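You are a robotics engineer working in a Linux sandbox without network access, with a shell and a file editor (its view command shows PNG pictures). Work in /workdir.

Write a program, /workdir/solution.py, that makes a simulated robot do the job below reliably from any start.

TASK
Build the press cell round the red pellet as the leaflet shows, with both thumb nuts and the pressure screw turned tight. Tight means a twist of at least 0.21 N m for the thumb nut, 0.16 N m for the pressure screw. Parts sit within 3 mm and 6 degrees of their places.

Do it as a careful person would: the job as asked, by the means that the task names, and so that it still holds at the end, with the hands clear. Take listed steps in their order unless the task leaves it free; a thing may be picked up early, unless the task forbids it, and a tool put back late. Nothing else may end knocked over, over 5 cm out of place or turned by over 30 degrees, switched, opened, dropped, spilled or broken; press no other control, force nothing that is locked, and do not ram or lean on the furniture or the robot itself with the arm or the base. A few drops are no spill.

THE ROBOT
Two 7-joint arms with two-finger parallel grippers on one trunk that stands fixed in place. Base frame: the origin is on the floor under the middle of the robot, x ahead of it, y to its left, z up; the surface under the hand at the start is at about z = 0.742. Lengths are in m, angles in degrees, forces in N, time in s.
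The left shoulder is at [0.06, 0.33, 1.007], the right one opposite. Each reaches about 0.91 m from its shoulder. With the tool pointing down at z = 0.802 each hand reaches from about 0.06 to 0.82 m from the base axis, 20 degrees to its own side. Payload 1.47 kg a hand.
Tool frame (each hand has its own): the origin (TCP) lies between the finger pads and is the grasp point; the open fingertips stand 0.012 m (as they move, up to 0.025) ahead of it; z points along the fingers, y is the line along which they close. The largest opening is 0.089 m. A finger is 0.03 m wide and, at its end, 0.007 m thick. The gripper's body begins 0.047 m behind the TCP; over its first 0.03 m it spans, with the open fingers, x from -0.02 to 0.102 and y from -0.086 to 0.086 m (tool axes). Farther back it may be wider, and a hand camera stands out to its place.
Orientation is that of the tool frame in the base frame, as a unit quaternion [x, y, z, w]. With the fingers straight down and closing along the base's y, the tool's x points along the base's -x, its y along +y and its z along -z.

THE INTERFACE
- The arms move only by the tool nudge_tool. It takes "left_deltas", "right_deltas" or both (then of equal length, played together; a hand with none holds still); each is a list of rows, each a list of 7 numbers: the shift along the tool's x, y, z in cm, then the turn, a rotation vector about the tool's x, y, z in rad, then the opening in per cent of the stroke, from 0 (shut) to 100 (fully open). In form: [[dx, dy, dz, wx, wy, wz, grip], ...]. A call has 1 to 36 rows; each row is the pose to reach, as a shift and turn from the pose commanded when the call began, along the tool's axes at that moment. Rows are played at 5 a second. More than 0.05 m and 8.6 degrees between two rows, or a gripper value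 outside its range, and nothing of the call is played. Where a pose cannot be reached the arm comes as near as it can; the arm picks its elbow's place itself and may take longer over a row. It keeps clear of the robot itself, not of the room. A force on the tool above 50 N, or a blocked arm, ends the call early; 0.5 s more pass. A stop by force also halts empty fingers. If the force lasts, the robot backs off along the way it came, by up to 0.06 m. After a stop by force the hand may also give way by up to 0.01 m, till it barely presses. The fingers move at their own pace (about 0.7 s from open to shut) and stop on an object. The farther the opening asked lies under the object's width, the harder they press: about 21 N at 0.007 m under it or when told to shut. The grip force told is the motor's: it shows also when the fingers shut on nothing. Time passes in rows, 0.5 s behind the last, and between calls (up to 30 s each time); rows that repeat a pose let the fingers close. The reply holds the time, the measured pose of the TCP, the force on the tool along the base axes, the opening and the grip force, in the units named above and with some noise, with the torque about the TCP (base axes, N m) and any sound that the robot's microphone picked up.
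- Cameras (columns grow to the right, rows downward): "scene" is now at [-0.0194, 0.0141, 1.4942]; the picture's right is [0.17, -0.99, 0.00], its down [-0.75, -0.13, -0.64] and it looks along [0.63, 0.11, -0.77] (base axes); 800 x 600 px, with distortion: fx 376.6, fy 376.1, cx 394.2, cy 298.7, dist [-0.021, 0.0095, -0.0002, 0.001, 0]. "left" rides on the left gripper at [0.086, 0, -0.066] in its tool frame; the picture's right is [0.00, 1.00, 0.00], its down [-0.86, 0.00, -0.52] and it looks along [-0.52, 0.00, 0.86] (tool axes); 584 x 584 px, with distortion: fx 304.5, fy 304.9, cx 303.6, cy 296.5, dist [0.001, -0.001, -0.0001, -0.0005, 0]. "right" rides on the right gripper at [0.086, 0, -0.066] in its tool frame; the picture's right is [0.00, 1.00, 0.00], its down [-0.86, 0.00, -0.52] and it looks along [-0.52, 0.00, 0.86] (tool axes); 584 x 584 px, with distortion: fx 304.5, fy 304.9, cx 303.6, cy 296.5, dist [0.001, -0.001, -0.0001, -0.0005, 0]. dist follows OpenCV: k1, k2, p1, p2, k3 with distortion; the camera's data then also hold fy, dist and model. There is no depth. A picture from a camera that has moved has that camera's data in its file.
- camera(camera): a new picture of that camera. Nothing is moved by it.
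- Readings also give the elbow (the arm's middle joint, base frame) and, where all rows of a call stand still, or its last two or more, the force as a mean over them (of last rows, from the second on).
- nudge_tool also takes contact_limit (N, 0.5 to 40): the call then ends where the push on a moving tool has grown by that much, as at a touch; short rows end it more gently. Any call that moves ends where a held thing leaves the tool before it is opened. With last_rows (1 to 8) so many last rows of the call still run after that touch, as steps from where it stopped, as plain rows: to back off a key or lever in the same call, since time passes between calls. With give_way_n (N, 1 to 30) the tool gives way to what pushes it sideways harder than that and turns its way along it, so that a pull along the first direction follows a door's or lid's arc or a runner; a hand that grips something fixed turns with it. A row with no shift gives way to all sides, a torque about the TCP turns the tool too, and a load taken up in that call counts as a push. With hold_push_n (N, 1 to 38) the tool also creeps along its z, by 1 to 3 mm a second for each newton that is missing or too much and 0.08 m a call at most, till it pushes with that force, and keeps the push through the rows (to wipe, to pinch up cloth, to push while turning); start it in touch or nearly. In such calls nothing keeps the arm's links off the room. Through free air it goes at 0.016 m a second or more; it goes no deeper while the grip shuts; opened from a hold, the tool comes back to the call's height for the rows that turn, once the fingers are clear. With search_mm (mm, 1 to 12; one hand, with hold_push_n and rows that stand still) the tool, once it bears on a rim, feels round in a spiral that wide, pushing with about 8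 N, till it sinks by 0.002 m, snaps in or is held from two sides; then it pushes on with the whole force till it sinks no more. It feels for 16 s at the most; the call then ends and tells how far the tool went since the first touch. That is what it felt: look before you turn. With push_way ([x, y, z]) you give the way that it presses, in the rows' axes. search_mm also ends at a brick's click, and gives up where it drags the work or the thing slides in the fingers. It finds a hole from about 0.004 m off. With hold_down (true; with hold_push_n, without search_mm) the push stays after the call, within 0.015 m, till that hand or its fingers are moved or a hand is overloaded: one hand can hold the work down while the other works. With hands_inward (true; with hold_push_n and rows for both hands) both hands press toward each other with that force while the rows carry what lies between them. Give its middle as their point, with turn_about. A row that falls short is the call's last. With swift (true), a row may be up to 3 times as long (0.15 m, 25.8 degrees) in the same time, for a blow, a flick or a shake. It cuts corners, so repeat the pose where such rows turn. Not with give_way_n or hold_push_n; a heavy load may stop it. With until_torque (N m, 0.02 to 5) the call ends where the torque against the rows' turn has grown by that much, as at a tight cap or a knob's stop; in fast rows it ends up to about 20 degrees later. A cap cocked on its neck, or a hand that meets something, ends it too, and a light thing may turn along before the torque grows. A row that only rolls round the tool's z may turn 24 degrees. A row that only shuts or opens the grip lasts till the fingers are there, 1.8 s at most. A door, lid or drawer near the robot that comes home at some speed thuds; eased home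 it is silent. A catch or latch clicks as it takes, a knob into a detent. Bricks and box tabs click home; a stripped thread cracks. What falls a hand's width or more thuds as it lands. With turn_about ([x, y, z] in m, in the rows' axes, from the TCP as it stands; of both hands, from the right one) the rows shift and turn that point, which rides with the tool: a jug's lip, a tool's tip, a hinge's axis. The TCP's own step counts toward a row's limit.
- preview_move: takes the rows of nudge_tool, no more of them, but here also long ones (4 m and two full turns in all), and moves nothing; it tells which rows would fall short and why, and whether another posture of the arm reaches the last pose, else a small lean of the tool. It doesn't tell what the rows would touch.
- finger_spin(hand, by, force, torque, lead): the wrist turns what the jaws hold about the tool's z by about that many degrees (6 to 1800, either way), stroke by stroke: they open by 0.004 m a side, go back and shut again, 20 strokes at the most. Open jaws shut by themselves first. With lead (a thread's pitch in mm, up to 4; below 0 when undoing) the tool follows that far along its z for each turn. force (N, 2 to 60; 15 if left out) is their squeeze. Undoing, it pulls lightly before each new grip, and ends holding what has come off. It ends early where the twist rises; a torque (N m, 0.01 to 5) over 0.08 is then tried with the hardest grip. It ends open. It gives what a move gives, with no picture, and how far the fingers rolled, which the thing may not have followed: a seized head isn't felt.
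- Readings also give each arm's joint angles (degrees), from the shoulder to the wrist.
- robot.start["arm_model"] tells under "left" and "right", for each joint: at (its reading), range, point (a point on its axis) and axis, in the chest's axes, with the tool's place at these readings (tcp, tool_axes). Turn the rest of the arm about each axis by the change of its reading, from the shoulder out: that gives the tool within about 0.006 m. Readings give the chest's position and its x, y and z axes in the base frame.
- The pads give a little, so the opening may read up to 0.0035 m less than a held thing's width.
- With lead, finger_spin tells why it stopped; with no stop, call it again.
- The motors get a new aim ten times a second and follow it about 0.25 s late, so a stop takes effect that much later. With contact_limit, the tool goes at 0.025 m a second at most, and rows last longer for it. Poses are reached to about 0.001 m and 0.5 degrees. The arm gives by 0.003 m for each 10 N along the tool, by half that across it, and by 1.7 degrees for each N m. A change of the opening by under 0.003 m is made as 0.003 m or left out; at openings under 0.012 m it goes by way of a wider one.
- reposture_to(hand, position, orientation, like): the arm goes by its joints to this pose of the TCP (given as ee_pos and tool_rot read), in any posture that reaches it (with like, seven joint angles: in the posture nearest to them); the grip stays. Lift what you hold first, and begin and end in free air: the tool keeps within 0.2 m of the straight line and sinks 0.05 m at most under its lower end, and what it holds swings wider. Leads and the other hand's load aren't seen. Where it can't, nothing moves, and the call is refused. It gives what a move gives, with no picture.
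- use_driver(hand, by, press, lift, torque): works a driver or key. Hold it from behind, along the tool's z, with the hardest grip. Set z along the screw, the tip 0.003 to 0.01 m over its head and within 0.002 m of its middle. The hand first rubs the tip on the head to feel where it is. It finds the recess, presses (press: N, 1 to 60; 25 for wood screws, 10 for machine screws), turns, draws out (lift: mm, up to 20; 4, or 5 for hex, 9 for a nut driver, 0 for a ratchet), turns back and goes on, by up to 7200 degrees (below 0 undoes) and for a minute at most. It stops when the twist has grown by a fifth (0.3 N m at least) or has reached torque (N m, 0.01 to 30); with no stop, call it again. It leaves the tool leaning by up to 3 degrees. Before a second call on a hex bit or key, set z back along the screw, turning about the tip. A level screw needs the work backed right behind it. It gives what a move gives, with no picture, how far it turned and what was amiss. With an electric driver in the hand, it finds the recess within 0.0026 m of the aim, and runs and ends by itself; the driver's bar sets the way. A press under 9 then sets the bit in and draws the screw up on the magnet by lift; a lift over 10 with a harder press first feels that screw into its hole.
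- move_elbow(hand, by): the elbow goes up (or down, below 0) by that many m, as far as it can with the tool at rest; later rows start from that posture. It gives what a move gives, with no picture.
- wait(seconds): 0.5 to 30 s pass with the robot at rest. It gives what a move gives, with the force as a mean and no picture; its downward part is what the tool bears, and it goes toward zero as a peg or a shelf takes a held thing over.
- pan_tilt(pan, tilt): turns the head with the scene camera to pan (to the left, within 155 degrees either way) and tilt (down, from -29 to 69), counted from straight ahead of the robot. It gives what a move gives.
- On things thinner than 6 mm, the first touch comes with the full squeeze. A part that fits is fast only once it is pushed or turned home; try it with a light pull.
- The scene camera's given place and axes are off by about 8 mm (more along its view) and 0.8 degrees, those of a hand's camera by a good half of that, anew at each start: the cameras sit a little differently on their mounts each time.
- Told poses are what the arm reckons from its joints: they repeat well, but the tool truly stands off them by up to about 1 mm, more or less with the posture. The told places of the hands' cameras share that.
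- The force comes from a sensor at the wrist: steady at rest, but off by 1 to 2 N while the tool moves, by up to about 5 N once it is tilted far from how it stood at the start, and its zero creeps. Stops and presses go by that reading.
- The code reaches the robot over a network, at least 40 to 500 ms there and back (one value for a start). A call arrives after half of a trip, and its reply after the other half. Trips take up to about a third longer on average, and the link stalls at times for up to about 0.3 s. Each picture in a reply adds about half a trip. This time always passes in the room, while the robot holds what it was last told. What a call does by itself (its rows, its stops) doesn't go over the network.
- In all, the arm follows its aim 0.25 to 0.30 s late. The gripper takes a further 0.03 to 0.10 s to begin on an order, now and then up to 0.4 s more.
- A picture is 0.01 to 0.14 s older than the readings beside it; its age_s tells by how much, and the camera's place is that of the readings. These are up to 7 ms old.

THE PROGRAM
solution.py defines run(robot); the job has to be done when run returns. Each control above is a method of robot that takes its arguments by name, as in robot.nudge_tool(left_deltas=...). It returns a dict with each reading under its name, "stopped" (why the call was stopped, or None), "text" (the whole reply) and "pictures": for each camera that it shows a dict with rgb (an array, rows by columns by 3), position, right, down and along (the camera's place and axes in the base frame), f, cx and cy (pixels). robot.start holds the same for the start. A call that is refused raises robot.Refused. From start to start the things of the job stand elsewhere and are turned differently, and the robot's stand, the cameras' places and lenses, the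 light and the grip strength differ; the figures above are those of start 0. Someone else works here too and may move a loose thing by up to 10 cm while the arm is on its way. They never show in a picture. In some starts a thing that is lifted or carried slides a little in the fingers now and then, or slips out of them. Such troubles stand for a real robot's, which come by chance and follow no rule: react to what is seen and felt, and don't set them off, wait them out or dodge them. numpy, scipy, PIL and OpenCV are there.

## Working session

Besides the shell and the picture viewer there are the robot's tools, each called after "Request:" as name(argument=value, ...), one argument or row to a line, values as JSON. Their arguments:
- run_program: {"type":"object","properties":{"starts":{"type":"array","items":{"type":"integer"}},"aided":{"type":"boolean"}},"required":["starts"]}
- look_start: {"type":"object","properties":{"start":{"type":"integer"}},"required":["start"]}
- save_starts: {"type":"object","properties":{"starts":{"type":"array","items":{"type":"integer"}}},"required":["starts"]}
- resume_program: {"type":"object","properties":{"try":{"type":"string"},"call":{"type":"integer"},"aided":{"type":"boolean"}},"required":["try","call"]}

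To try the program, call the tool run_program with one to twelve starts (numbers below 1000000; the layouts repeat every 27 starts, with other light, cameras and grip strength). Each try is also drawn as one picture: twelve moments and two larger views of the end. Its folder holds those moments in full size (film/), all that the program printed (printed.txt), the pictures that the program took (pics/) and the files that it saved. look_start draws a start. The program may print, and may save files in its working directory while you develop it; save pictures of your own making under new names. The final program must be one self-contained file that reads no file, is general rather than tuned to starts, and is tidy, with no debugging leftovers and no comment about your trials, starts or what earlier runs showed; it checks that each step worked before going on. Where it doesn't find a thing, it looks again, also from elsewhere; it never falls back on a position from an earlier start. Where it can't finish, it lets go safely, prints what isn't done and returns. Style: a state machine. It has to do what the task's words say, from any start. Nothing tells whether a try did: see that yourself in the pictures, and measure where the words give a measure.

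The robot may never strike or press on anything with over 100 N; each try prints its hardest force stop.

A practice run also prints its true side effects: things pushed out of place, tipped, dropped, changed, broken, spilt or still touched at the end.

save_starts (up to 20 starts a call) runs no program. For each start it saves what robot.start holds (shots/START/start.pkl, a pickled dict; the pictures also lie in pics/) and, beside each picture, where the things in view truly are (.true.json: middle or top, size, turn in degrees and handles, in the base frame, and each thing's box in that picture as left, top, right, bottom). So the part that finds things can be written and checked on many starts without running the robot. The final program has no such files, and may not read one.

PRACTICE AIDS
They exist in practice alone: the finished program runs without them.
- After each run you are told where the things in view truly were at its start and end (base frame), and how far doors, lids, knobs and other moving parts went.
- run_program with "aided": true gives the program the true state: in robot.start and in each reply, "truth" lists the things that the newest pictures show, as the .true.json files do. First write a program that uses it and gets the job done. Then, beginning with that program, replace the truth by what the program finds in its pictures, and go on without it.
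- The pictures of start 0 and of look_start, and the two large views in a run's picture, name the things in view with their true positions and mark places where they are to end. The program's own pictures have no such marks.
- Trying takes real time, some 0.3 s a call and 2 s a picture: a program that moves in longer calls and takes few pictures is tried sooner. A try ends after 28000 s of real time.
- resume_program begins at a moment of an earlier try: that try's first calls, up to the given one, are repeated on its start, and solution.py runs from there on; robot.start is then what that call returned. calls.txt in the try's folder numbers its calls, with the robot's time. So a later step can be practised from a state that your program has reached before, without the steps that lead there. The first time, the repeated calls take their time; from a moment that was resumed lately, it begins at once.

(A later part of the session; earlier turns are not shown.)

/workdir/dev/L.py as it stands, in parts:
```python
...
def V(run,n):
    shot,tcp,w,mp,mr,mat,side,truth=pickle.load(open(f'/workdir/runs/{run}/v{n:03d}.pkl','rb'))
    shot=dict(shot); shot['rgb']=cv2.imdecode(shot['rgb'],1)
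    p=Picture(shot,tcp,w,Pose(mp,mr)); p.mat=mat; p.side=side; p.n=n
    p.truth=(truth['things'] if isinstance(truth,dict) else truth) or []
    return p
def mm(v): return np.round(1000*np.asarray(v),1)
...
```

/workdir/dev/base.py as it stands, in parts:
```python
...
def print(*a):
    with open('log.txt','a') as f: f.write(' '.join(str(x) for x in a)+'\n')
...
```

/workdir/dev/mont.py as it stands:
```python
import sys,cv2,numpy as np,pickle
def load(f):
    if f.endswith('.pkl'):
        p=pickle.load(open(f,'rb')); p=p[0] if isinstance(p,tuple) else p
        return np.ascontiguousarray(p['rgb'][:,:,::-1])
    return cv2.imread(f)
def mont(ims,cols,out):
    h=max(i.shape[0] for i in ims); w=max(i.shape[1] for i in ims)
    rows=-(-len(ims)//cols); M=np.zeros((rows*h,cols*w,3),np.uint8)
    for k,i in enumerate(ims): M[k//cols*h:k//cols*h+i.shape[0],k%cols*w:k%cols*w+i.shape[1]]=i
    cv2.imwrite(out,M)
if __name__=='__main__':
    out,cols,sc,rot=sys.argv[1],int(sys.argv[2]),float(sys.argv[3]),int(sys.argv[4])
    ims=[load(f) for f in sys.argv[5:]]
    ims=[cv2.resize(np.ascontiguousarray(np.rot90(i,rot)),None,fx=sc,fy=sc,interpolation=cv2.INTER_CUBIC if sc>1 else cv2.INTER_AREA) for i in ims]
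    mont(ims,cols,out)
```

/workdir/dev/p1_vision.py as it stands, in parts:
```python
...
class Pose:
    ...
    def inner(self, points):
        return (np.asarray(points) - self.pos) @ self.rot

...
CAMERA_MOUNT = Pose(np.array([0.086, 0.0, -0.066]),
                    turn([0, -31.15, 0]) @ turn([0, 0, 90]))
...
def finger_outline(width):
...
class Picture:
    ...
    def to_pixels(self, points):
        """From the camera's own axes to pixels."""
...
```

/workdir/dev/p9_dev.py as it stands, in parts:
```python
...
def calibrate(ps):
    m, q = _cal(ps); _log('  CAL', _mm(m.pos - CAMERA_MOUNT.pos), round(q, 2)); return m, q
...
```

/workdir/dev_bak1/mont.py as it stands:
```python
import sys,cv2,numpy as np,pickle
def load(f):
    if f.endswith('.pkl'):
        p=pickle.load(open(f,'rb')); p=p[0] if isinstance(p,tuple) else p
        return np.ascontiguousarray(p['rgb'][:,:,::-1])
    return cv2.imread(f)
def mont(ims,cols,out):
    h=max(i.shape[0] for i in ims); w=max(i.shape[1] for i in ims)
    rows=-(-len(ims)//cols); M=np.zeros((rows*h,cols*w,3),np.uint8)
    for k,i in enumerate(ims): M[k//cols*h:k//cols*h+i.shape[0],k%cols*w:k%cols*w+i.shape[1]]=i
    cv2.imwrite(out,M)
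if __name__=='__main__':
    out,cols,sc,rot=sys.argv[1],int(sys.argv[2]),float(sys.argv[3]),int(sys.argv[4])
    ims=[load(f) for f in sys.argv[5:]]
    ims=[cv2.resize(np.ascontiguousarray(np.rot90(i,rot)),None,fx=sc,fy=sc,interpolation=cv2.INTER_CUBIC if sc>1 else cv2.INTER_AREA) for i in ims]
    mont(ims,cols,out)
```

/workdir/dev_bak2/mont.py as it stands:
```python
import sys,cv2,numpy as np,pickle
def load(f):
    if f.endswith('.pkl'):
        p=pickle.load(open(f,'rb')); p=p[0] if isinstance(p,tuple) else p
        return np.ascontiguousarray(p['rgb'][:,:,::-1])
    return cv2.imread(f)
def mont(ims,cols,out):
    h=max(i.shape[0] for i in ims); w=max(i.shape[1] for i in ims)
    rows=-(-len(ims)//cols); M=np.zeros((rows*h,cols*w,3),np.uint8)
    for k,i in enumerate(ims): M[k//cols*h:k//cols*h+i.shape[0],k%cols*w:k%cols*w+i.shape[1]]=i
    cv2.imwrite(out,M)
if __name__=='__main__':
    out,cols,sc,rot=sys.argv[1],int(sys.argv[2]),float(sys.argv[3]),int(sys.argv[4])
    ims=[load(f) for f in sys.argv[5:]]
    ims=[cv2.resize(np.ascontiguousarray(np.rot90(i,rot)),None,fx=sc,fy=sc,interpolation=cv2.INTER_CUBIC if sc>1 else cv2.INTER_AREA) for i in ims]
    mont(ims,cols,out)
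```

Request:
run_program(
  starts=[10,11,12,13,14,15,16,17,18,19,20,21],
  aided=true,
)

```text
start 10: the program ran to its end; ended at 1269 s after 523 calls; force stops 0; side effects: none; picture: runs/021_start10/film.png
truly, at the start (base frame, m): press cell frame middle [0.651, -0.026, 0.809], turned 62.0 degrees; white insulator middle [0.57, 0.212, 0.753], turned -88.0 degrees; steel anvil middle [0.629, 0.277, 0.759], turned -88.0 degrees; beige sleeve middle [0.572, 0.15, 0.763], turned -88.0 degrees; blue jacket middle [0.691, 0.279, 0.758], turned -88.0 degrees; red pellet middle [0.632, 0.215, 0.751], turned -88.0 degrees; brass plunger middle [0.696, 0.156, 0.761], turned -88.0 degrees; black insulator middle [0.567, 0.274, 0.753], turned -88.0 degrees; blue bridge middle [0.71, -0.271, 0.755], turned -88.0 degrees; thick washer middle [0.646, -0.212, 0.755], turned -88.0 degrees; thick washer middle [0.648, -0.274, 0.755], turned -88.0 degrees; thumb nut middle [0.588, -0.214, 0.753], turned 92.0 degrees; thumb nut middle [0.59, -0.276, 0.753], turned 92.0 degrees; pressure screw middle [0.65, -0.336, 0.771], turned 92.0 degrees; grey piston tray middle [0.632, 0.215, 0.75], turned -88.0 degrees
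truly, at the end (base frame, m): press cell frame middle [0.494, -0.024, 0.809], turned -16.0 degrees; white insulator middle [0.494, -0.024, 0.761], turned -153.0 degrees; beige sleeve middle [0.495, -0.024, 0.792], turned -132.0 degrees; blue jacket middle [0.495, -0.023, 0.791], turned -147.0 degrees; black insulator middle [0.494, -0.024, 0.832], turned -145.0 degrees; blue bridge middle [0.494, -0.024, 0.857], turned -16.0 degrees; thick washer middle [0.561, -0.044, 0.862], turned 29.0 degrees; thumb nut middle [0.427, -0.005, 0.871], turned 100.0 degrees; thumb nut middle [0.561, -0.043, 0.871], turned 97.0 degrees; pressure screw middle [0.494, -0.024, 0.865], turned 137.0 degrees; towel middle [0.575, 0.532, 0.759], its own corners [[0.536, 0.459, 0.743], [0.499, 0.555, 0.743], [0.546, 0.678, 0.743], [0.709, 0.501, 0.743]], 34% lying open; white clamp tray middle [0.65, -0.274, 0.753], turned -88.0 degrees; grey piston tray middle [0.631, 0.216, 0.75], turned -88.0 degrees; blue lab t-shirt middle [0.485, -0.821, 0.781], its own corners (two of the hem, then the upper outer ends) [[0.621, -0.865, 0.742], [0.485, -0.839, 0.741], [0.571, -0.744, 0.743], [0.555, -0.9, 0.741]], the middle of its top edge [0.345, -0.812, 0.749], 13% lying open

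start 11: the program ran to its end; ended at 1231 s after 551 calls; force stops 0; side effects: none; picture: runs/021_start11/film.png
truly, at the start (base frame, m): press cell frame middle [0.672, 0.032, 0.809], turned 156.0 degrees; white insulator middle [0.636, 0.247, 0.753], turned -87.0 degrees; steel anvil middle [0.695, 0.312, 0.759], turned -87.0 degrees; beige sleeve middle [0.64, 0.185, 0.763], turned -87.0 degrees; blue jacket middle [0.757, 0.315, 0.758], turned -87.0 degrees; red pellet middle [0.698, 0.25, 0.751], turned -87.0 degrees; brass plunger middle [0.763, 0.191, 0.761], turned -87.0 degrees; black insulator middle [0.633, 0.308, 0.753], turned -87.0 degrees; blue bridge middle [0.752, -0.223, 0.755], turned -89.0 degrees; thick washer middle [0.689, -0.162, 0.755], turned -89.0 degrees; thick washer middle [0.69, -0.224, 0.755], turned -89.0 degrees; thumb nut middle [0.631, -0.162, 0.753], turned 91.0 degrees; thumb nut middle [0.632, -0.224, 0.753], turned 91.0 degrees; pressure screw middle [0.691, -0.286, 0.771], turned 91.0 degrees; towel middle [0.625, 0.582, 0.759], its own corners [[0.586, 0.51, 0.743], [0.549, 0.605, 0.743], [0.596, 0.728, 0.743], [0.759, 0.551, 0.743]], 34% lying open; white clamp tray middle [0.692, -0.224, 0.753], turned -89.0 degrees
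truly, at the end (base frame, m): press cell frame middle [0.494, 0.018, 0.809], turned -168.0 degrees; white insulator middle [0.494, 0.018, 0.761], turned -123.0 degrees; beige sleeve middle [0.494, 0.019, 0.792], turned -108.0 degrees; blue jacket middle [0.494, 0.018, 0.791], turned -122.0 degrees; black insulator middle [0.493, 0.018, 0.832], turned -119.0 degrees; blue bridge middle [0.494, 0.018, 0.857], turned 11.0 degrees; thumb nut middle [0.563, 0.032, 0.871], turned 92.0 degrees; thumb nut middle [0.426, 0.003, 0.871], turned 100.0 degrees; pressure screw middle [0.494, 0.018, 0.865], turned 130.0 degrees; towel middle [0.625, 0.582, 0.759], its own corners [[0.586, 0.51, 0.743], [0.549, 0.605, 0.743], [0.596, 0.728, 0.743], [0.759, 0.551, 0.743]], 34% lying open; grey piston tray middle [0.698, 0.25, 0.75], turned -87.0 degrees; white clamp tray middle [0.692, -0.224, 0.753], turned -89.0 degrees; blue lab t-shirt middle [0.536, -0.771, 0.781], its own corners (two of the hem, then the upper outer ends) [[0.672, -0.815, 0.742], [0.535, -0.789, 0.741], [0.622, -0.694, 0.743], [0.605, -0.85, 0.741]], the middle of its top edge [0.396, -0.762, 0.749], 13% lying open

start 12: the program ran to its end; ended at 1145 s after 494 calls; force stops 0; side effects: none; picture: runs/021_start12/film.png
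truly, at the start (base frame, m): press cell frame middle [0.619, 0.014, 0.809], turned 1.0 degrees; white insulator middle [0.583, 0.265, 0.753], turned -91.0 degrees; steel anvil middle [0.645, 0.326, 0.759], turned -91.0 degrees; beige sleeve middle [0.582, 0.203, 0.763], turned -91.0 degrees; blue jacket middle [0.707, 0.325, 0.758], turned -91.0 degrees; red pellet middle [0.645, 0.264, 0.751], turned -91.0 degrees; brass plunger middle [0.706, 0.201, 0.761], turned -91.0 degrees; black insulator middle [0.583, 0.327, 0.753], turned -91.0 degrees; blue bridge middle [0.711, -0.215, 0.755], turned -89.0 degrees; thick washer middle [0.647, -0.154, 0.755], turned -89.0 degrees; thick washer middle [0.649, -0.216, 0.755], turned -89.0 degrees; thumb nut middle [0.589, -0.155, 0.753], turned 91.0 degrees; thumb nut middle [0.591, -0.217, 0.753], turned 91.0 degrees; pressure screw middle [0.65, -0.278, 0.771], turned 91.0 degrees; grey piston tray middle [0.645, 0.264, 0.75], turned -91.0 degrees
truly, at the end (base frame, m): press cell frame middle [0.499, 0.007, 0.809], turned 3.0 degrees; white insulator middle [0.5, 0.007, 0.761], turned -136.0 degrees; beige sleeve middle [0.5, 0.007, 0.792], turned -123.0 degrees; blue jacket middle [0.5, 0.007, 0.791], turned -136.0 degrees; black insulator middle [0.499, 0.007, 0.832], turned -133.0 degrees; blue bridge middle [0.499, 0.007, 0.857], turned 2.0 degrees; thumb nut middle [0.429, 0.004, 0.871], turned 95.0 degrees; thumb nut middle [0.569, 0.011, 0.871], turned 91.0 degrees; pressure screw middle [0.499, 0.007, 0.865], turned 156.0 degrees; towel middle [0.575, 0.582, 0.759], its own corners [[0.536, 0.509, 0.743], [0.499, 0.605, 0.743], [0.546, 0.728, 0.743], [0.709, 0.551, 0.743]], 34% lying open; grey piston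 tray middle [0.644, 0.264, 0.75], turned -91.0 degrees; white clamp tray middle [0.651, -0.216, 0.753], turned -89.0 degrees; blue lab t-shirt middle [0.485, -0.771, 0.781], its own corners (two of the hem, then the upper outer ends) [[0.621, -0.815, 0.742], [0.485, -0.789, 0.741], [0.571, -0.694, 0.743], [0.555, -0.85, 0.741]], the middle of its top edge [0.345, -0.762, 0.749], 13% lying open

start 13: the program ran to its end; ended at 1240 s after 477 calls; force stops 0; side effects: none; picture: runs/021_start13/film.png
truly, at the start (base frame, m): press cell frame middle [0.588, 0.159, 0.809], turned 52.0 degrees; white insulator middle [0.569, 0.397, 0.753], turned -91.0 degrees; steel anvil middle [0.632, 0.458, 0.759], turned -91.0 degrees; beige sleeve middle [0.568, 0.335, 0.763], turned -91.0 degrees; blue jacket middle [0.694, 0.457, 0.758], turned -91.0 degrees; red pellet middle [0.631, 0.396, 0.751], turned -91.0 degrees; brass plunger middle [0.692, 0.333, 0.761], turned -91.0 degrees; black insulator middle [0.57, 0.459, 0.753], turned -91.0 degrees; blue bridge middle [0.705, -0.07, 0.755], turned -90.0 degrees; thick washer middle [0.643, -0.008, 0.755], turned -90.0 degrees; thick washer middle [0.643, -0.07, 0.755], turned -90.0 degrees; thumb nut middle [0.585, -0.008, 0.753], turned 90.0 degrees; thumb nut middle [0.585, -0.07, 0.753], turned 90.0 degrees; pressure screw middle [0.643, -0.132, 0.771], turned 90.0 degrees; white clamp tray middle [0.645, -0.07, 0.753], turned -90.0 degrees; grey piston tray middle [0.631, 0.396, 0.75], turned -91.0 degrees
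truly, at the end (base frame, m): press cell frame middle [0.472, 0.066, 0.809], turned 54.0 degrees; white insulator middle [0.473, 0.066, 0.761], turned -86.0 degrees; beige sleeve middle [0.473, 0.066, 0.792], turned -84.0 degrees; blue jacket middle [0.473, 0.066, 0.791], turned -92.0 degrees; black insulator middle [0.472, 0.066, 0.832], turned -137.0 degrees; blue bridge middle [0.473, 0.065, 0.857], turned -126.0 degrees; thick washer middle [0.514, 0.122, 0.862], turned -133.0 degrees; thick washer middle [0.432, 0.009, 0.862], turned -84.0 degrees; thumb nut middle [0.431, 0.009, 0.871], turned 96.0 degrees; thumb nut middle [0.514, 0.122, 0.871], turned 89.0 degrees; pressure screw middle [0.473, 0.065, 0.865], turned 126.0 degrees; blue lab t-shirt middle [0.485, -0.621, 0.781], its own corners (two of the hem, then the upper outer ends) [[0.621, -0.665, 0.742], [0.485, -0.639, 0.741], [0.571, -0.544, 0.743], [0.555, -0.7, 0.741]], the middle of its top edge [0.345, -0.612, 0.749], 13% lying open; grey piston tray middle [0.631, 0.396, 0.75], turned -91.0 degrees; towel middle [0.575, 0.732, 0.759], its own corners [[0.536, 0.659, 0.743], [0.499, 0.755, 0.743], [0.546, 0.878, 0.743], [0.709, 0.701, 0.743]], 34% lying open

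start 14: the program ran to its end; ended at 40 s after 27 calls; force stops 0; side effects: none; picture: runs/021_start14/film.png
truly, at the start (base frame, m): press cell frame middle [0.586, 0.065, 0.809], turned -163.0 degrees; white insulator middle [0.589, 0.308, 0.753], turned -86.0 degrees; steel anvil middle [0.647, 0.374, 0.759], turned -86.0 degrees; beige sleeve middle [0.593, 0.246, 0.763], turned -86.0 degrees; blue jacket middle [0.709, 0.378, 0.758], turned -86.0 degrees; red pellet middle [0.651, 0.312, 0.751], turned -86.0 degrees; brass plunger middle [0.717, 0.254, 0.761], turned -86.0 degrees; black insulator middle [0.585, 0.37, 0.753], turned -86.0 degrees; blue bridge middle [0.704, -0.162, 0.755], turned -84.0 degrees; thick washer middle [0.635, -0.107, 0.755], turned -84.0 degrees; thick washer middle [0.642, -0.168, 0.755], turned -84.0 degrees; thumb nut middle [0.578, -0.113, 0.753], turned 96.0 degrees; thumb nut middle [0.585, -0.175, 0.753], turned 96.0 degrees; pressure screw middle [0.649, -0.23, 0.771], turned 96.0 degrees; blue lab t-shirt middle [0.485, -0.721, 0.781], its own corners (two of the hem, then the upper outer ends) [[0.621, -0.765, 0.742], [0.485, -0.739, 0.741], [0.571, -0.644, 0.743], [0.555, -0.8, 0.741]], the middle of its top edge [0.345, -0.712, 0.749], 13% lying open; towel middle [0.575, 0.632, 0.759], its own corners [[0.536, 0.559, 0.743], [0.499, 0.655, 0.743], [0.546, 0.778, 0.743], [0.709, 0.601, 0.743]], 34% lying open
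truly, at the end (base frame, m): press cell frame middle [0.586, 0.065, 0.809], turned -163.0 degrees; white insulator middle [0.589, 0.308, 0.753], turned -86.0 degrees; steel anvil middle [0.647, 0.374, 0.759], turned -86.0 degrees; beige sleeve middle [0.593, 0.246, 0.763], turned -86.0 degrees; blue jacket middle [0.709, 0.378, 0.758], turned -86.0 degrees; red pellet middle [0.651, 0.312, 0.751], turned -86.0 degrees; brass plunger middle [0.717, 0.254, 0.761], turned -86.0 degrees; black insulator middle [0.585, 0.37, 0.753], turned -86.0 degrees; blue bridge middle [0.704, -0.162, 0.755], turned -84.0 degrees; thick washer middle [0.635, -0.107, 0.755], turned -84.0 degrees; thick washer middle [0.642, -0.168, 0.755], turned -84.0 degrees; thumb nut middle [0.578, -0.113, 0.753], turned 96.0 degrees; thumb nut middle [0.585, -0.175, 0.753], turned 96.0 degrees; pressure screw middle [0.649, -0.23, 0.771], turned 96.0 degrees; towel middle [0.575, 0.632, 0.759], its own corners [[0.536, 0.559, 0.743], [0.499, 0.655, 0.743], [0.546, 0.778, 0.743], [0.709, 0.601, 0.743]], 34% lying open; grey piston tray middle [0.651, 0.312, 0.75], turned -86.0 degrees
Stopped: the left camera does not show the fingers
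Not done: white insulator, steel anvil, beige sleeve, blue jacket, red pellet, brass plunger, black insulator, blue bridge, washer, washer, thumb nut, thumb nut, pressure screw

start 15: the program ran to its end; ended at 1337 s after 507 calls; force stops 0; side effects: none; picture: runs/021_start15/film.png
truly, at the start (base frame, m): press cell frame middle [0.615, 0.164, 0.809], turned 176.0 degrees; white insulator middle [0.583, 0.405, 0.753], turned -90.0 degrees; steel anvil middle [0.645, 0.467, 0.759], turned -90.0 degrees; beige sleeve middle [0.583, 0.343, 0.763], turned -90.0 degrees; blue jacket middle [0.707, 0.467, 0.758], turned -90.0 degrees; red pellet middle [0.645, 0.405, 0.751], turned -90.0 degrees; brass plunger middle [0.707, 0.343, 0.761], turned -90.0 degrees; black insulator middle [0.583, 0.467, 0.753], turned -90.0 degrees; blue bridge middle [0.697, -0.069, 0.755], turned -93.0 degrees; thick washer middle [0.638, -0.003, 0.755], turned -93.0 degrees; thick washer middle [0.635, -0.065, 0.755], turned -93.0 degrees; thumb nut middle [0.58, 0.0, 0.753], turned 87.0 degrees; thumb nut middle [0.577, -0.062, 0.753], turned 87.0 degrees; pressure screw middle [0.632, -0.127, 0.771], turned 87.0 degrees; grey piston tray middle [0.645, 0.405, 0.75], turned -90.0 degrees; white clamp tray middle [0.637, -0.065, 0.753], turned -93.0 degrees
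truly, at the end (base frame, m): press cell frame middle [0.473, 0.065, 0.809], turned -128.0 degrees; white insulator middle [0.473, 0.065, 0.761], turned -175.0 degrees; beige sleeve middle [0.473, 0.065, 0.792], turned -173.0 degrees; blue jacket middle [0.473, 0.065, 0.791], turned 178.0 degrees; black insulator middle [0.473, 0.064, 0.832], turned -138.0 degrees; blue bridge middle [0.473, 0.064, 0.857], turned -128.0 degrees; thick washer middle [0.516, 0.12, 0.862], turned -135.0 degrees; thick washer middle [0.431, 0.009, 0.862], turned -89.0 degrees; thumb nut middle [0.516, 0.12, 0.871], turned 104.0 degrees; thumb nut middle [0.43, 0.01, 0.871], turned 81.0 degrees; pressure screw middle [0.473, 0.064, 0.865], turned 119.0 degrees; blue lab t-shirt middle [0.486, -0.621, 0.781], its own corners (two of the hem, then the upper outer ends) [[0.622, -0.665, 0.742], [0.485, -0.639, 0.741], [0.572, -0.544, 0.743], [0.555, -0.7, 0.741]], the middle of its top edge [0.346, -0.612, 0.749], 13% lying open; grey piston tray middle [0.645, 0.405, 0.75], turned -90.0 degrees; towel middle [0.575, 0.732, 0.759], its own corners [[0.536, 0.66, 0.743], [0.499, 0.755, 0.743], [0.546, 0.878, 0.743], [0.709, 0.701, 0.743]], 34% lying open

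start 16: the program ran to its end; ended at 989 s after 548 calls; force stops 0; side effects: none; picture: runs/021_start16/film.png
truly, at the start (base frame, m): press cell frame middle [0.563, 0.047, 0.809], turned 31.0 degrees; white insulator middle [0.588, 0.3, 0.753], turned -92.0 degrees; steel anvil middle [0.652, 0.359, 0.759], turned -92.0 degrees; beige sleeve middle [0.585, 0.238, 0.763], turned -92.0 degrees; blue jacket middle [0.714, 0.356, 0.758], turned -92.0 degrees; red pellet middle [0.65, 0.297, 0.751], turned -92.0 degrees; brass plunger middle [0.709, 0.233, 0.761], turned -92.0 degrees; black insulator middle [0.59, 0.362, 0.753], turned -92.0 degrees; blue bridge middle [0.705, -0.165, 0.755], turned -88.0 degrees; thick washer middle [0.64, -0.105, 0.755], turned -88.0 degrees; thick washer middle [0.643, -0.167, 0.755], turned -88.0 degrees; thumb nut middle [0.583, -0.108, 0.753], turned 92.0 degrees; thumb nut middle [0.585, -0.17, 0.753], turned 92.0 degrees; pressure screw middle [0.646, -0.229, 0.771], turned 92.0 degrees; white clamp tray middle [0.645, -0.167, 0.753], turned -88.0 degrees; towel middle [0.575, 0.632, 0.759], its own corners [[0.536, 0.56, 0.743], [0.499, 0.655, 0.743], [0.546, 0.778, 0.743], [0.709, 0.601, 0.743]], 34% lying open
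truly, at the end (base frame, m): press cell frame middle [0.493, 0.029, 0.809], turned 22.0 degrees; white insulator middle [0.493, 0.029, 0.761], turned -103.0 degrees; beige sleeve middle [0.494, 0.029, 0.792], turned -112.0 degrees; blue jacket middle [0.493, 0.028, 0.791], turned -120.0 degrees; black insulator middle [0.494, 0.029, 0.832], turned -132.0 degrees; blue bridge middle [0.494, 0.029, 0.857], turned -158.0 degrees; thick washer middle [0.429, 0.002, 0.862], turned 41.0 degrees; thick washer middle [0.558, 0.055, 0.862], turned -87.0 degrees; thumb nut middle [0.429, 0.002, 0.871], turned 95.0 degrees; thumb nut middle [0.628, -0.179, 0.76], turned 125.0 degrees; pressure screw middle [0.645, -0.229, 0.771], turned 92.0 degrees; towel middle [0.575, 0.632, 0.759], its own corners [[0.536, 0.56, 0.743], [0.499, 0.655, 0.743], [0.546, 0.778, 0.743], [0.709, 0.601, 0.743]], 34% lying open; grey piston tray middle [0.649, 0.297, 0.75], turned -92.0 degrees; blue lab t-shirt middle [0.486, -0.721, 0.781], its own corners (two of the hem, then the upper outer ends) [[0.622, -0.765, 0.742], [0.485, -0.739, 0.741], [0.572, -0.644, 0.743], [0.555, -0.8, 0.741]], the middle of its top edge [0.346, -0.712, 0.749], 13% lying open; white clamp tray middle [0.645, -0.167, 0.753], turned -88.0 degrees
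Stopped: no progress in 'find_part'
Not done: thumb nut, pressure screw

start 17: the program ran to its end; ended at 774 s after 503 calls; force stops 0; side effects: none; picture: runs/021_start17/film.png
truly, at the start (base frame, m): press cell frame middle [0.621, -0.083, 0.809], turned -163.0 degrees; white insulator middle [0.576, 0.208, 0.753], turned -92.0 degrees; steel anvil middle [0.64, 0.268, 0.759], turned -92.0 degrees; beige sleeve middle [0.574, 0.146, 0.763], turned -92.0 degrees; blue jacket middle [0.702, 0.266, 0.758], turned -92.0 degrees; red pellet middle [0.638, 0.206, 0.751], turned -92.0 degrees; brass plunger middle [0.698, 0.142, 0.761], turned -92.0 degrees; black insulator middle [0.578, 0.27, 0.753], turned -92.0 degrees; blue bridge middle [0.702, -0.29, 0.755], turned -96.0 degrees; thick washer middle [0.646, -0.222, 0.755], turned -96.0 degrees; thick washer middle [0.64, -0.284, 0.755], turned -96.0 degrees; thumb nut middle [0.588, -0.217, 0.753], turned 84.0 degrees; thumb nut middle [0.582, -0.278, 0.753], turned 84.0 degrees; pressure screw middle [0.634, -0.346, 0.771], turned 84.0 degrees; white clamp tray middle [0.642, -0.284, 0.753], turned -96.0 degrees; towel middle [0.575, 0.532, 0.759], its own corners [[0.536, 0.46, 0.743], [0.499, 0.555, 0.743], [0.546, 0.678, 0.743], [0.709, 0.501, 0.743]], 34% lying open
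truly, at the end (base frame, m): press cell frame middle [0.487, -0.04, 0.809], turned 151.0 degrees; white insulator middle [0.487, -0.04, 0.761], turned -166.0 degrees; beige sleeve middle [0.487, -0.04, 0.792], turned -150.0 degrees; blue jacket middle [0.487, -0.04, 0.791], turned -164.0 degrees; black insulator middle [0.487, -0.04, 0.832], turned -162.0 degrees; blue bridge middle [0.487, -0.039, 0.857], turned -29.0 degrees; thick washer middle [0.654, -0.202, 0.748], turned -102.0 degrees; thick washer middle [0.637, -0.29, 0.753], turned -81.0 degrees; thumb nut middle [0.593, -0.216, 0.753], turned 84.0 degrees; thumb nut middle [0.586, -0.277, 0.753], turned 84.0 degrees; pressure screw middle [0.637, -0.345, 0.771], turned 84.0 degrees; towel middle [0.575, 0.532, 0.759], its own corners [[0.536, 0.46, 0.743], [0.499, 0.555, 0.743], [0.546, 0.678, 0.743], [0.709, 0.501, 0.743]], 34% lying open; white clamp tray middle [0.646, -0.284, 0.753], turned -96.0 degrees; grey piston tray middle [0.638, 0.206, 0.75], turned -92.0 degrees; blue lab t-shirt middle [0.486, -0.821, 0.781], its own corners (two of the hem, then the upper outer ends) [[0.622, -0.865, 0.742], [0.485, -0.839, 0.741], [0.572, -0.744, 0.743], [0.555, -0.9, 0.741]], the middle of its top edge [0.346, -0.812, 0.749], 13% lying open
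Stopped: no progress in 'carry'
Not done: washer, washer, thumb nut, thumb nut, pressure screw

start 18: the program ran to its end; ended at 1201 s after 499 calls; force stops 0; side effects: none; picture: runs/021_start18/film.png
truly, at the start (base frame, m): press cell frame middle [0.614, 0.156, 0.809], turned 33.0 degrees; white insulator middle [0.57, 0.369, 0.753], turned -88.0 degrees; steel anvil middle [0.63, 0.433, 0.759], turned -88.0 degrees; beige sleeve middle [0.572, 0.307, 0.763], turned -88.0 degrees; blue jacket middle [0.692, 0.435, 0.758], turned -88.0 degrees; red pellet middle [0.632, 0.371, 0.751], turned -88.0 degrees; brass plunger middle [0.695, 0.311, 0.761], turned -88.0 degrees; black insulator middle [0.568, 0.431, 0.753], turned -88.0 degrees; blue bridge middle [0.705, -0.12, 0.755], turned -90.0 degrees; thick washer middle [0.643, -0.058, 0.755], turned -90.0 degrees; thick washer middle [0.643, -0.12, 0.755], turned -90.0 degrees; thumb nut middle [0.585, -0.058, 0.753], turned 90.0 degrees; thumb nut middle [0.585, -0.12, 0.753], turned 90.0 degrees; pressure screw middle [0.643, -0.182, 0.771], turned 90.0 degrees; white clamp tray middle [0.645, -0.12, 0.753], turned -90.0 degrees; grey piston tray middle [0.632, 0.371, 0.75], turned -88.0 degrees
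truly, at the end (base frame, m): press cell frame middle [0.476, 0.064, 0.809], turned 50.0 degrees; white insulator middle [0.476, 0.064, 0.761], turned -86.0 degrees; beige sleeve middle [0.476, 0.064, 0.792], turned -84.0 degrees; blue jacket middle [0.476, 0.064, 0.791], turned -93.0 degrees; black insulator middle [0.476, 0.064, 0.832], turned -132.0 degrees; blue bridge middle [0.476, 0.064, 0.857], turned -130.0 degrees; thick washer middle [0.521, 0.118, 0.862], turned 43.0 degrees; thumb nut middle [0.431, 0.01, 0.871], turned 96.0 degrees; thumb nut middle [0.521, 0.118, 0.871], turned 93.0 degrees; pressure screw middle [0.476, 0.064, 0.865], turned 122.0 degrees; grey piston tray middle [0.632, 0.371, 0.75], turned -88.0 degrees; blue lab t-shirt middle [0.486, -0.671, 0.781], its own corners (two of the hem, then the upper outer ends) [[0.622, -0.715, 0.742], [0.485, -0.689, 0.741], [0.572, -0.594, 0.743], [0.555, -0.75, 0.741]], the middle of its top edge [0.346, -0.662, 0.749], 13% lying open; towel middle [0.575, 0.682, 0.759], its own corners [[0.536, 0.61, 0.743], [0.499, 0.705, 0.743], [0.546, 0.828, 0.743], [0.709, 0.651, 0.743]], 34% lying open; white clamp tray middle [0.645, -0.12, 0.753], turned -90.0 degrees

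start 19: the program ran to its end; ended at 1190 s after 488 calls; force stops 0; side effects: none; picture: runs/021_start19/film.png
truly, at the start (base frame, m): press cell frame middle [0.618, 0.108, 0.809], turned -16.0 degrees; white insulator middle [0.578, 0.296, 0.753], turned -86.0 degrees; steel anvil middle [0.636, 0.362, 0.759], turned -86.0 degrees; beige sleeve middle [0.582, 0.235, 0.763], turned -86.0 degrees; blue jacket middle [0.698, 0.366, 0.758], turned -86.0 degrees; red pellet middle [0.64, 0.3, 0.751], turned -86.0 degrees; brass plunger middle [0.706, 0.243, 0.761], turned -86.0 degrees; black insulator middle [0.574, 0.358, 0.753], turned -86.0 degrees; blue bridge middle [0.696, -0.18, 0.755], turned -95.0 degrees; thick washer middle [0.64, -0.112, 0.755], turned -95.0 degrees; thick washer middle [0.634, -0.174, 0.755], turned -95.0 degrees; thumb nut middle [0.582, -0.107, 0.753], turned 85.0 degrees; thumb nut middle [0.577, -0.169, 0.753], turned 85.0 degrees; pressure screw middle [0.629, -0.236, 0.771], turned 85.0 degrees; white clamp tray middle [0.636, -0.174, 0.753], turned -95.0 degrees; grey piston tray middle [0.64, 0.3, 0.75], turned -86.0 degrees
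truly, at the end (base frame, m): press cell frame middle [0.487, 0.05, 0.809], turned 36.0 degrees; white insulator middle [0.487, 0.051, 0.761], turned -100.0 degrees; beige sleeve middle [0.487, 0.05, 0.792], turned -88.0 degrees; blue jacket middle [0.487, 0.05, 0.791], turned -101.0 degrees; black insulator middle [0.487, 0.051, 0.832], turned -113.0 degrees; blue bridge middle [0.487, 0.05, 0.857], turned -144.0 degrees; thumb nut middle [0.544, 0.092, 0.871], turned 98.0 degrees; thumb nut middle [0.431, 0.009, 0.871], turned 89.0 degrees; pressure screw middle [0.487, 0.05, 0.865], turned 118.0 degrees; grey piston tray middle [0.64, 0.3, 0.75], turned -86.0 degrees; towel middle [0.575, 0.632, 0.759], its own corners [[0.536, 0.559, 0.743], [0.499, 0.655, 0.743], [0.546, 0.778, 0.743], [0.709, 0.601, 0.743]], 34% lying open; blue lab t-shirt middle [0.485, -0.721, 0.781], its own corners (two of the hem, then the upper outer ends) [[0.621, -0.765, 0.742], [0.485, -0.739, 0.741], [0.571, -0.644, 0.743], [0.555, -0.8, 0.741]], the middle of its top edge [0.345, -0.712, 0.749], 13% lying open; white clamp tray middle [0.636, -0.174, 0.753], turned -95.0 degrees

start 20: the program ran to its end; ended at 1237 s after 518 calls; force stops 0; side effects: none; picture: runs/021_start20/film.png
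truly, at the start (base frame, m): press cell frame middle [0.637, 0.076, 0.809], turned 142.0 degrees; white insulator middle [0.623, 0.313, 0.753], turned -95.0 degrees; steel anvil middle [0.69, 0.369, 0.759], turned -95.0 degrees; beige sleeve middle [0.617, 0.251, 0.763], turned -95.0 degrees; blue jacket middle [0.752, 0.363, 0.758], turned -95.0 degrees; red pellet middle [0.685, 0.307, 0.751], turned -95.0 degrees; brass plunger middle [0.741, 0.24, 0.761], turned -95.0 degrees; black insulator middle [0.629, 0.375, 0.753], turned -95.0 degrees; blue bridge middle [0.752, -0.154, 0.755], turned -85.0 degrees; thick washer middle [0.684, -0.098, 0.755], turned -85.0 degrees; thick washer middle [0.69, -0.16, 0.755], turned -85.0 degrees; thumb nut middle [0.627, -0.103, 0.753], turned 95.0 degrees; thumb nut middle [0.632, -0.165, 0.753], turned 95.0 degrees; pressure screw middle [0.696, -0.222, 0.771], turned 95.0 degrees; white clamp tray middle [0.692, -0.16, 0.753], turned -85.0 degrees; grey piston tray middle [0.685, 0.307, 0.75], turned -95.0 degrees
truly, at the end (base frame, m): press cell frame middle [0.49, 0.043, 0.809], turned -150.0 degrees; white insulator middle [0.49, 0.042, 0.761], turned -109.0 degrees; beige sleeve middle [0.49, 0.043, 0.792], turned -107.0 degrees; blue jacket middle [0.49, 0.043, 0.791], turned -117.0 degrees; black insulator middle [0.491, 0.043, 0.832], turned -134.0 degrees; blue bridge middle [0.49, 0.042, 0.857], turned -150.0 degrees; thumb nut middle [0.551, 0.077, 0.871], turned 94.0 degrees; thumb nut middle [0.429, 0.008, 0.871], turned 101.0 degrees; pressure screw middle [0.49, 0.042, 0.865], turned 135.0 degrees; towel middle [0.625, 0.632, 0.759], its own corners [[0.586, 0.56, 0.743], [0.549, 0.655, 0.743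], [0.596, 0.778, 0.743], [0.759, 0.601, 0.743]], 34% lying open; grey piston tray middle [0.685, 0.307, 0.75], turned -95.0 degrees; blue lab t-shirt middle [0.536, -0.721, 0.781], its own corners (two of the hem, then the upper outer ends) [[0.672, -0.765, 0.742], [0.535, -0.739, 0.741], [0.622, -0.644, 0.743], [0.605, -0.8, 0.741]], the middle of its top edge [0.396, -0.712, 0.749], 13% lying open; white clamp tray middle [0.692, -0.16, 0.753], turned -85.0 degrees

start 21: the program ran to its end; ended at 1339 s after 549 calls; force stops 0; side effects: none; picture: runs/021_start21/film.png
truly, at the start (base frame, m): press cell frame middle [0.602, 0.103, 0.809], turned 34.0 degrees; white insulator middle [0.569, 0.305, 0.753], turned -88.0 degrees; steel anvil middle [0.628, 0.37, 0.759], turned -88.0 degrees; beige sleeve middle [0.571, 0.243, 0.763], turned -88.0 degrees; blue jacket middle [0.69, 0.372, 0.758], turned -88.0 degrees; red pellet middle [0.631, 0.308, 0.751], turned -88.0 degrees; brass plunger middle [0.695, 0.248, 0.761], turned -88.0 degrees; black insulator middle [0.566, 0.367, 0.753], turned -88.0 degrees; blue bridge middle [0.699, -0.176, 0.755], turned -85.0 degrees; thick washer middle [0.631, -0.12, 0.755], turned -85.0 degrees; thick washer middle [0.637, -0.181, 0.755], turned -85.0 degrees; thumb nut middle [0.574, -0.125, 0.753], turned 95.0 degrees; thumb nut middle [0.579, -0.186, 0.753], turned 95.0 degrees; pressure screw middle [0.642, -0.243, 0.771], turned 95.0 degrees; white clamp tray middle [0.639, -0.181, 0.753], turned -85.0 degrees; grey piston tray middle [0.631, 0.308, 0.75], turned -88.0 degrees
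truly, at the end (base frame, m): press cell frame middle [0.486, 0.047, 0.809], turned 36.0 degrees; white insulator middle [0.486, 0.047, 0.761], turned -101.0 degrees; beige sleeve middle [0.486, 0.046, 0.792], turned -92.0 degrees; blue jacket middle [0.486, 0.046, 0.791], turned -96.0 degrees; black insulator middle [0.486, 0.046, 0.832], turned -126.0 degrees; blue bridge middle [0.486, 0.047, 0.857], turned -144.0 degrees; thumb nut middle [0.543, 0.087, 0.871], turned 96.0 degrees; thumb nut middle [0.429, 0.006, 0.871], turned 99.0 degrees; pressure screw middle [0.486, 0.047, 0.865], turned -178.0 degrees; grey piston tray middle [0.631, 0.308, 0.75], turned -88.0 degrees; towel middle [0.575, 0.632, 0.759], its own corners [[0.536, 0.56, 0.743], [0.499, 0.655, 0.743], [0.546, 0.778, 0.743], [0.709, 0.601, 0.743]], 34% lying open; blue lab t-shirt middle [0.486, -0.721, 0.781], its own corners (two of the hem, then the upper outer ends) [[0.622, -0.765, 0.742], [0.485, -0.739, 0.741], [0.572, -0.644, 0.743], [0.555, -0.8, 0.741]], the middle of its top edge [0.346, -0.712, 0.749], 13% lying open; white clamp tray middle [0.639, -0.181, 0.753], turned -85.0 degrees
```

```bash
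cd /workdir && python3 dev/summ.py 021 | grep -v '^   END\|held thing left' | sed -E 's/ was \[[^]]*\]//; s/ \| /|/g' | cut -c1-200 | grep -v '^  h:' ; grep -h CAL runs/02[01]*/log.txt | awk '{print $NF}' | tr '\n' ' '; grep CAL runs/021_start14/log.txt
```

```text
== 021_start10 grip 27.8 twist [(12, 0.26), (9, 0.34), (4, 0.22)]
  rep red pellet {'FIND_PART': 2, 'GRASP': 2}
== 021_start11 grip 27.7 twist [(5, 0.27), (11, 0.37), (4, 0.3)]
== 021_start12 grip 27.8 twist [(14, 0.33), (13, 0.27), (6, 0.23)]
== 021_start13 grip 27.9 twist [(7, 0.29), (4, 0.29), (4, 0.28)]
     HOLD red pellet 51 moved [ 0.1 -0.   1.9] lean 0.3->0.3 score 0.56 true (([-1.2, -0.2, 29.4]), 0)
     HOLD blue bridge 73 moved [ 0.  -0.1  3.7] lean -0.0->-0.3 score 0.87 true (([-0.3,  0.5, 28.6]), 1)
     HOLD pressure screw 115 moved [-0.  -0.   5.5] lean 0.0->0.0 score 0.43 true (([-1.7, -0. , 65.7]), 0)
== 021_start14 grip 0.0 twist []
   GIVE_UP white insulator c25 t36 the left camera does not show the fingers
== 021_start15 grip 27.9 twist [(10, 0.29), (7, 0.35), (5, 0.27)]
     HOLD black insulator 66 moved [ 0.1 -0.  -2.2] lean 0.4->0.4 score 0.72 true (([ 0.1,  0.4, 24.2]), 0)
== 021_start16 grip 27.7 twist [(6, 0.27)]
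  rep thumb nut {'FIND_PART': 9, 'INSPECT': 8}
     HOLD blue bridge 73 moved [ 0.1  0.  -2.1] lean 0.2->0.2 score 0.86 true (([ 0.1, -0.7, 24.1]), 0)
  |heard: thud
   LOST thumb nut c420 t796
   GIVE_UP thumb nut c547 t984 no progress in 'find_part'
== 021_start17 grip 27.8 twist []
  rep washer {'FIND_PART': 3, 'GRASP': 3, 'CARRY': 8, 'SEAT': 8}
   GIVE_UP washer c494 t755 no progress in 'carry'
   PUT_BACK washer c494 t755
== 021_start18 grip 27.5 twist [(15, 0.31), (4, 0.35), (5, 0.29)]
     HOLD thumb nut 97 moved [ 0.  -0.   3.3] lean -0.0->-0.0 score 0.70 true (([-0.9,  0.7, 32.7]), 0)
== 021_start19 grip 26.4 twist [(12, 0.35), (5, 0.35), (6, 0.31)]
  rep steel anvil {'FIND_PART': 2, 'GRASP': 2, 'LIFT': 2, 'CARRY': 2}
   LOST steel anvil c90 t141
     HOLD blue bridge 76 moved [-0.1  0.1  4.5] lean 0.1->0.2 score 0.85 true (([-0.4,  0.1, 30.1]), 1)
== 021_start20 grip 22.9 twist [(15, 0.35), (11, 0.29), (5, 0.29)]
== 021_start21 grip 27.9 twist [(12, 0.32), (14, 0.39), (6, 0.49)]
  rep steel anvil {'FIND_PART': 2, 'GRASP': 2}
  rep blue jacket {'FIND_PART': 2, 'GRASP': 2, 'LIFT': 2, 'CARRY': 2}
   LOST blue jacket c172 t295
     HOLD thumb nut 115 moved [0.2 0.  2.5] lean -0.2->-0.2 score 0.74 true (([-0.9, -0.2, 32.5]), 1)
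0.97 0.96 0.94 0.9 0.97 0.95 0.95 0.93 0.95 0.92 0.96 0.9 0.95 0.94 0.95 0.94 0.96 0.94 0.97 0.94 0.49 0.58 0.5 0.96 0.92 0.96 0.91 0.93 0.92 0.96 0.88 0.95 0.89 0.94 0.95 0.93 0.96   CAL [-14.1   0.3   8.9] 0.49
  CAL [-14.3   0.5  11.3] 0.58
  CAL [-14.1   0.6   8.7] 0.5
```

```bash
cd /workdir/dev && grep -h CAL ../runs/02[01]*/log.txt | sed 's/  CAL //' | tr '\n' ' ' | sed 's/  */ /g'; cat > t13.py <<'E'
exec(open('/workdir/dev/L.py').read())
run='021_start14'; ps=[V(run,n) for n in (1,2,3)]
mount,q=calibrate(ps); print(mm(mount.pos-CAMERA_MOUNT.pos),q,Rotation.from_matrix(CAMERA_MOUNT.rot.T@mount.rot).as_rotvec(degrees=True))
ims=[]
for p in ps:
    im=(255*(p.rgb[...,::-1]/255)**0.6).astype(np.uint8).copy()
    for u in p.to_pixels(mount.inner(finger_outline(p.width)[0])): cv2.circle(im,tuple(np.round(u).astype(int).tolist()),1,(255,0,255),-1)
    ims.append(np.ascontiguousarray(im[180:584,60:540][::-1,::-1]))
mont(ims,3,'/workdir/pics/m.png')
E
python3 t13.py
```

```text
[ 8.1 0.6 -6.5] 0.97 [ 5.9 0.2 -5.1] 0.96 [-0.3 4.2 6.4] 0.94 [-4.7 2.5 3.6] 0.9 [-0.2 -0.3 -8.1] 0.97 [ 1.5 -2. 1.4] 0.95 [ 0.9 -1.2 3.5] 0.95 [6.3 0.8 1.4] 0.93 [-3.6 -2.4 6. ] 0.95 [-1.3 -6.1 2. ] 0.92 [ 4.7 -6.5 1.5] 0.96 [1. 0.9 2.6] 0.9 [ 2. 1.5 -4.1] 0.95 [ 4.9 -1.8 -0.4] 0.94 [-0.5 2.9 0.6] 0.95 [0.8 1. 1. ] 0.94 [3.7 0.6 0.8] 0.96 [ 4.2 -0.2 -2.2] 0.94 [ 5.4 1.1 -8. ] 0.97 [ 4.3 -1.7 -0.6] 0.94 [-14.1 0.3 8.9] 0.49 [-14.3 0.5 11.3] 0.58 [-14.1 0.6 8.7] 0.5 [ 2.7 1.3 -8.5] 0.96 [ 7.1 -2.9 0.1] 0.92 [ 7.5 -4.7 -0.9] 0.96 [ 0.2 -2.2 2. ] 0.91 [-7.3 -0.8 7.7] 0.93 [3.7 3.2 6.6] 0.92 [ 6.2 -0.9 -5.3] 0.96 [ 1.4 1.9 -3. ] 0.88 [-3.3 1.5 6.9] 0.95 [1.4 2.7 1.5] 0.89 [1.9 3.7 3.4] 0.94 [ 1.9 1.4 -3.5] 0.95 [ 1.2 -0.1 0.5] 0.93 [ 4.5 0.5 -7.1] 0.96 [-14.1   0.3   8.9] 0.4869281045751634 [ 0.49  0.22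 -0.5 ]
```

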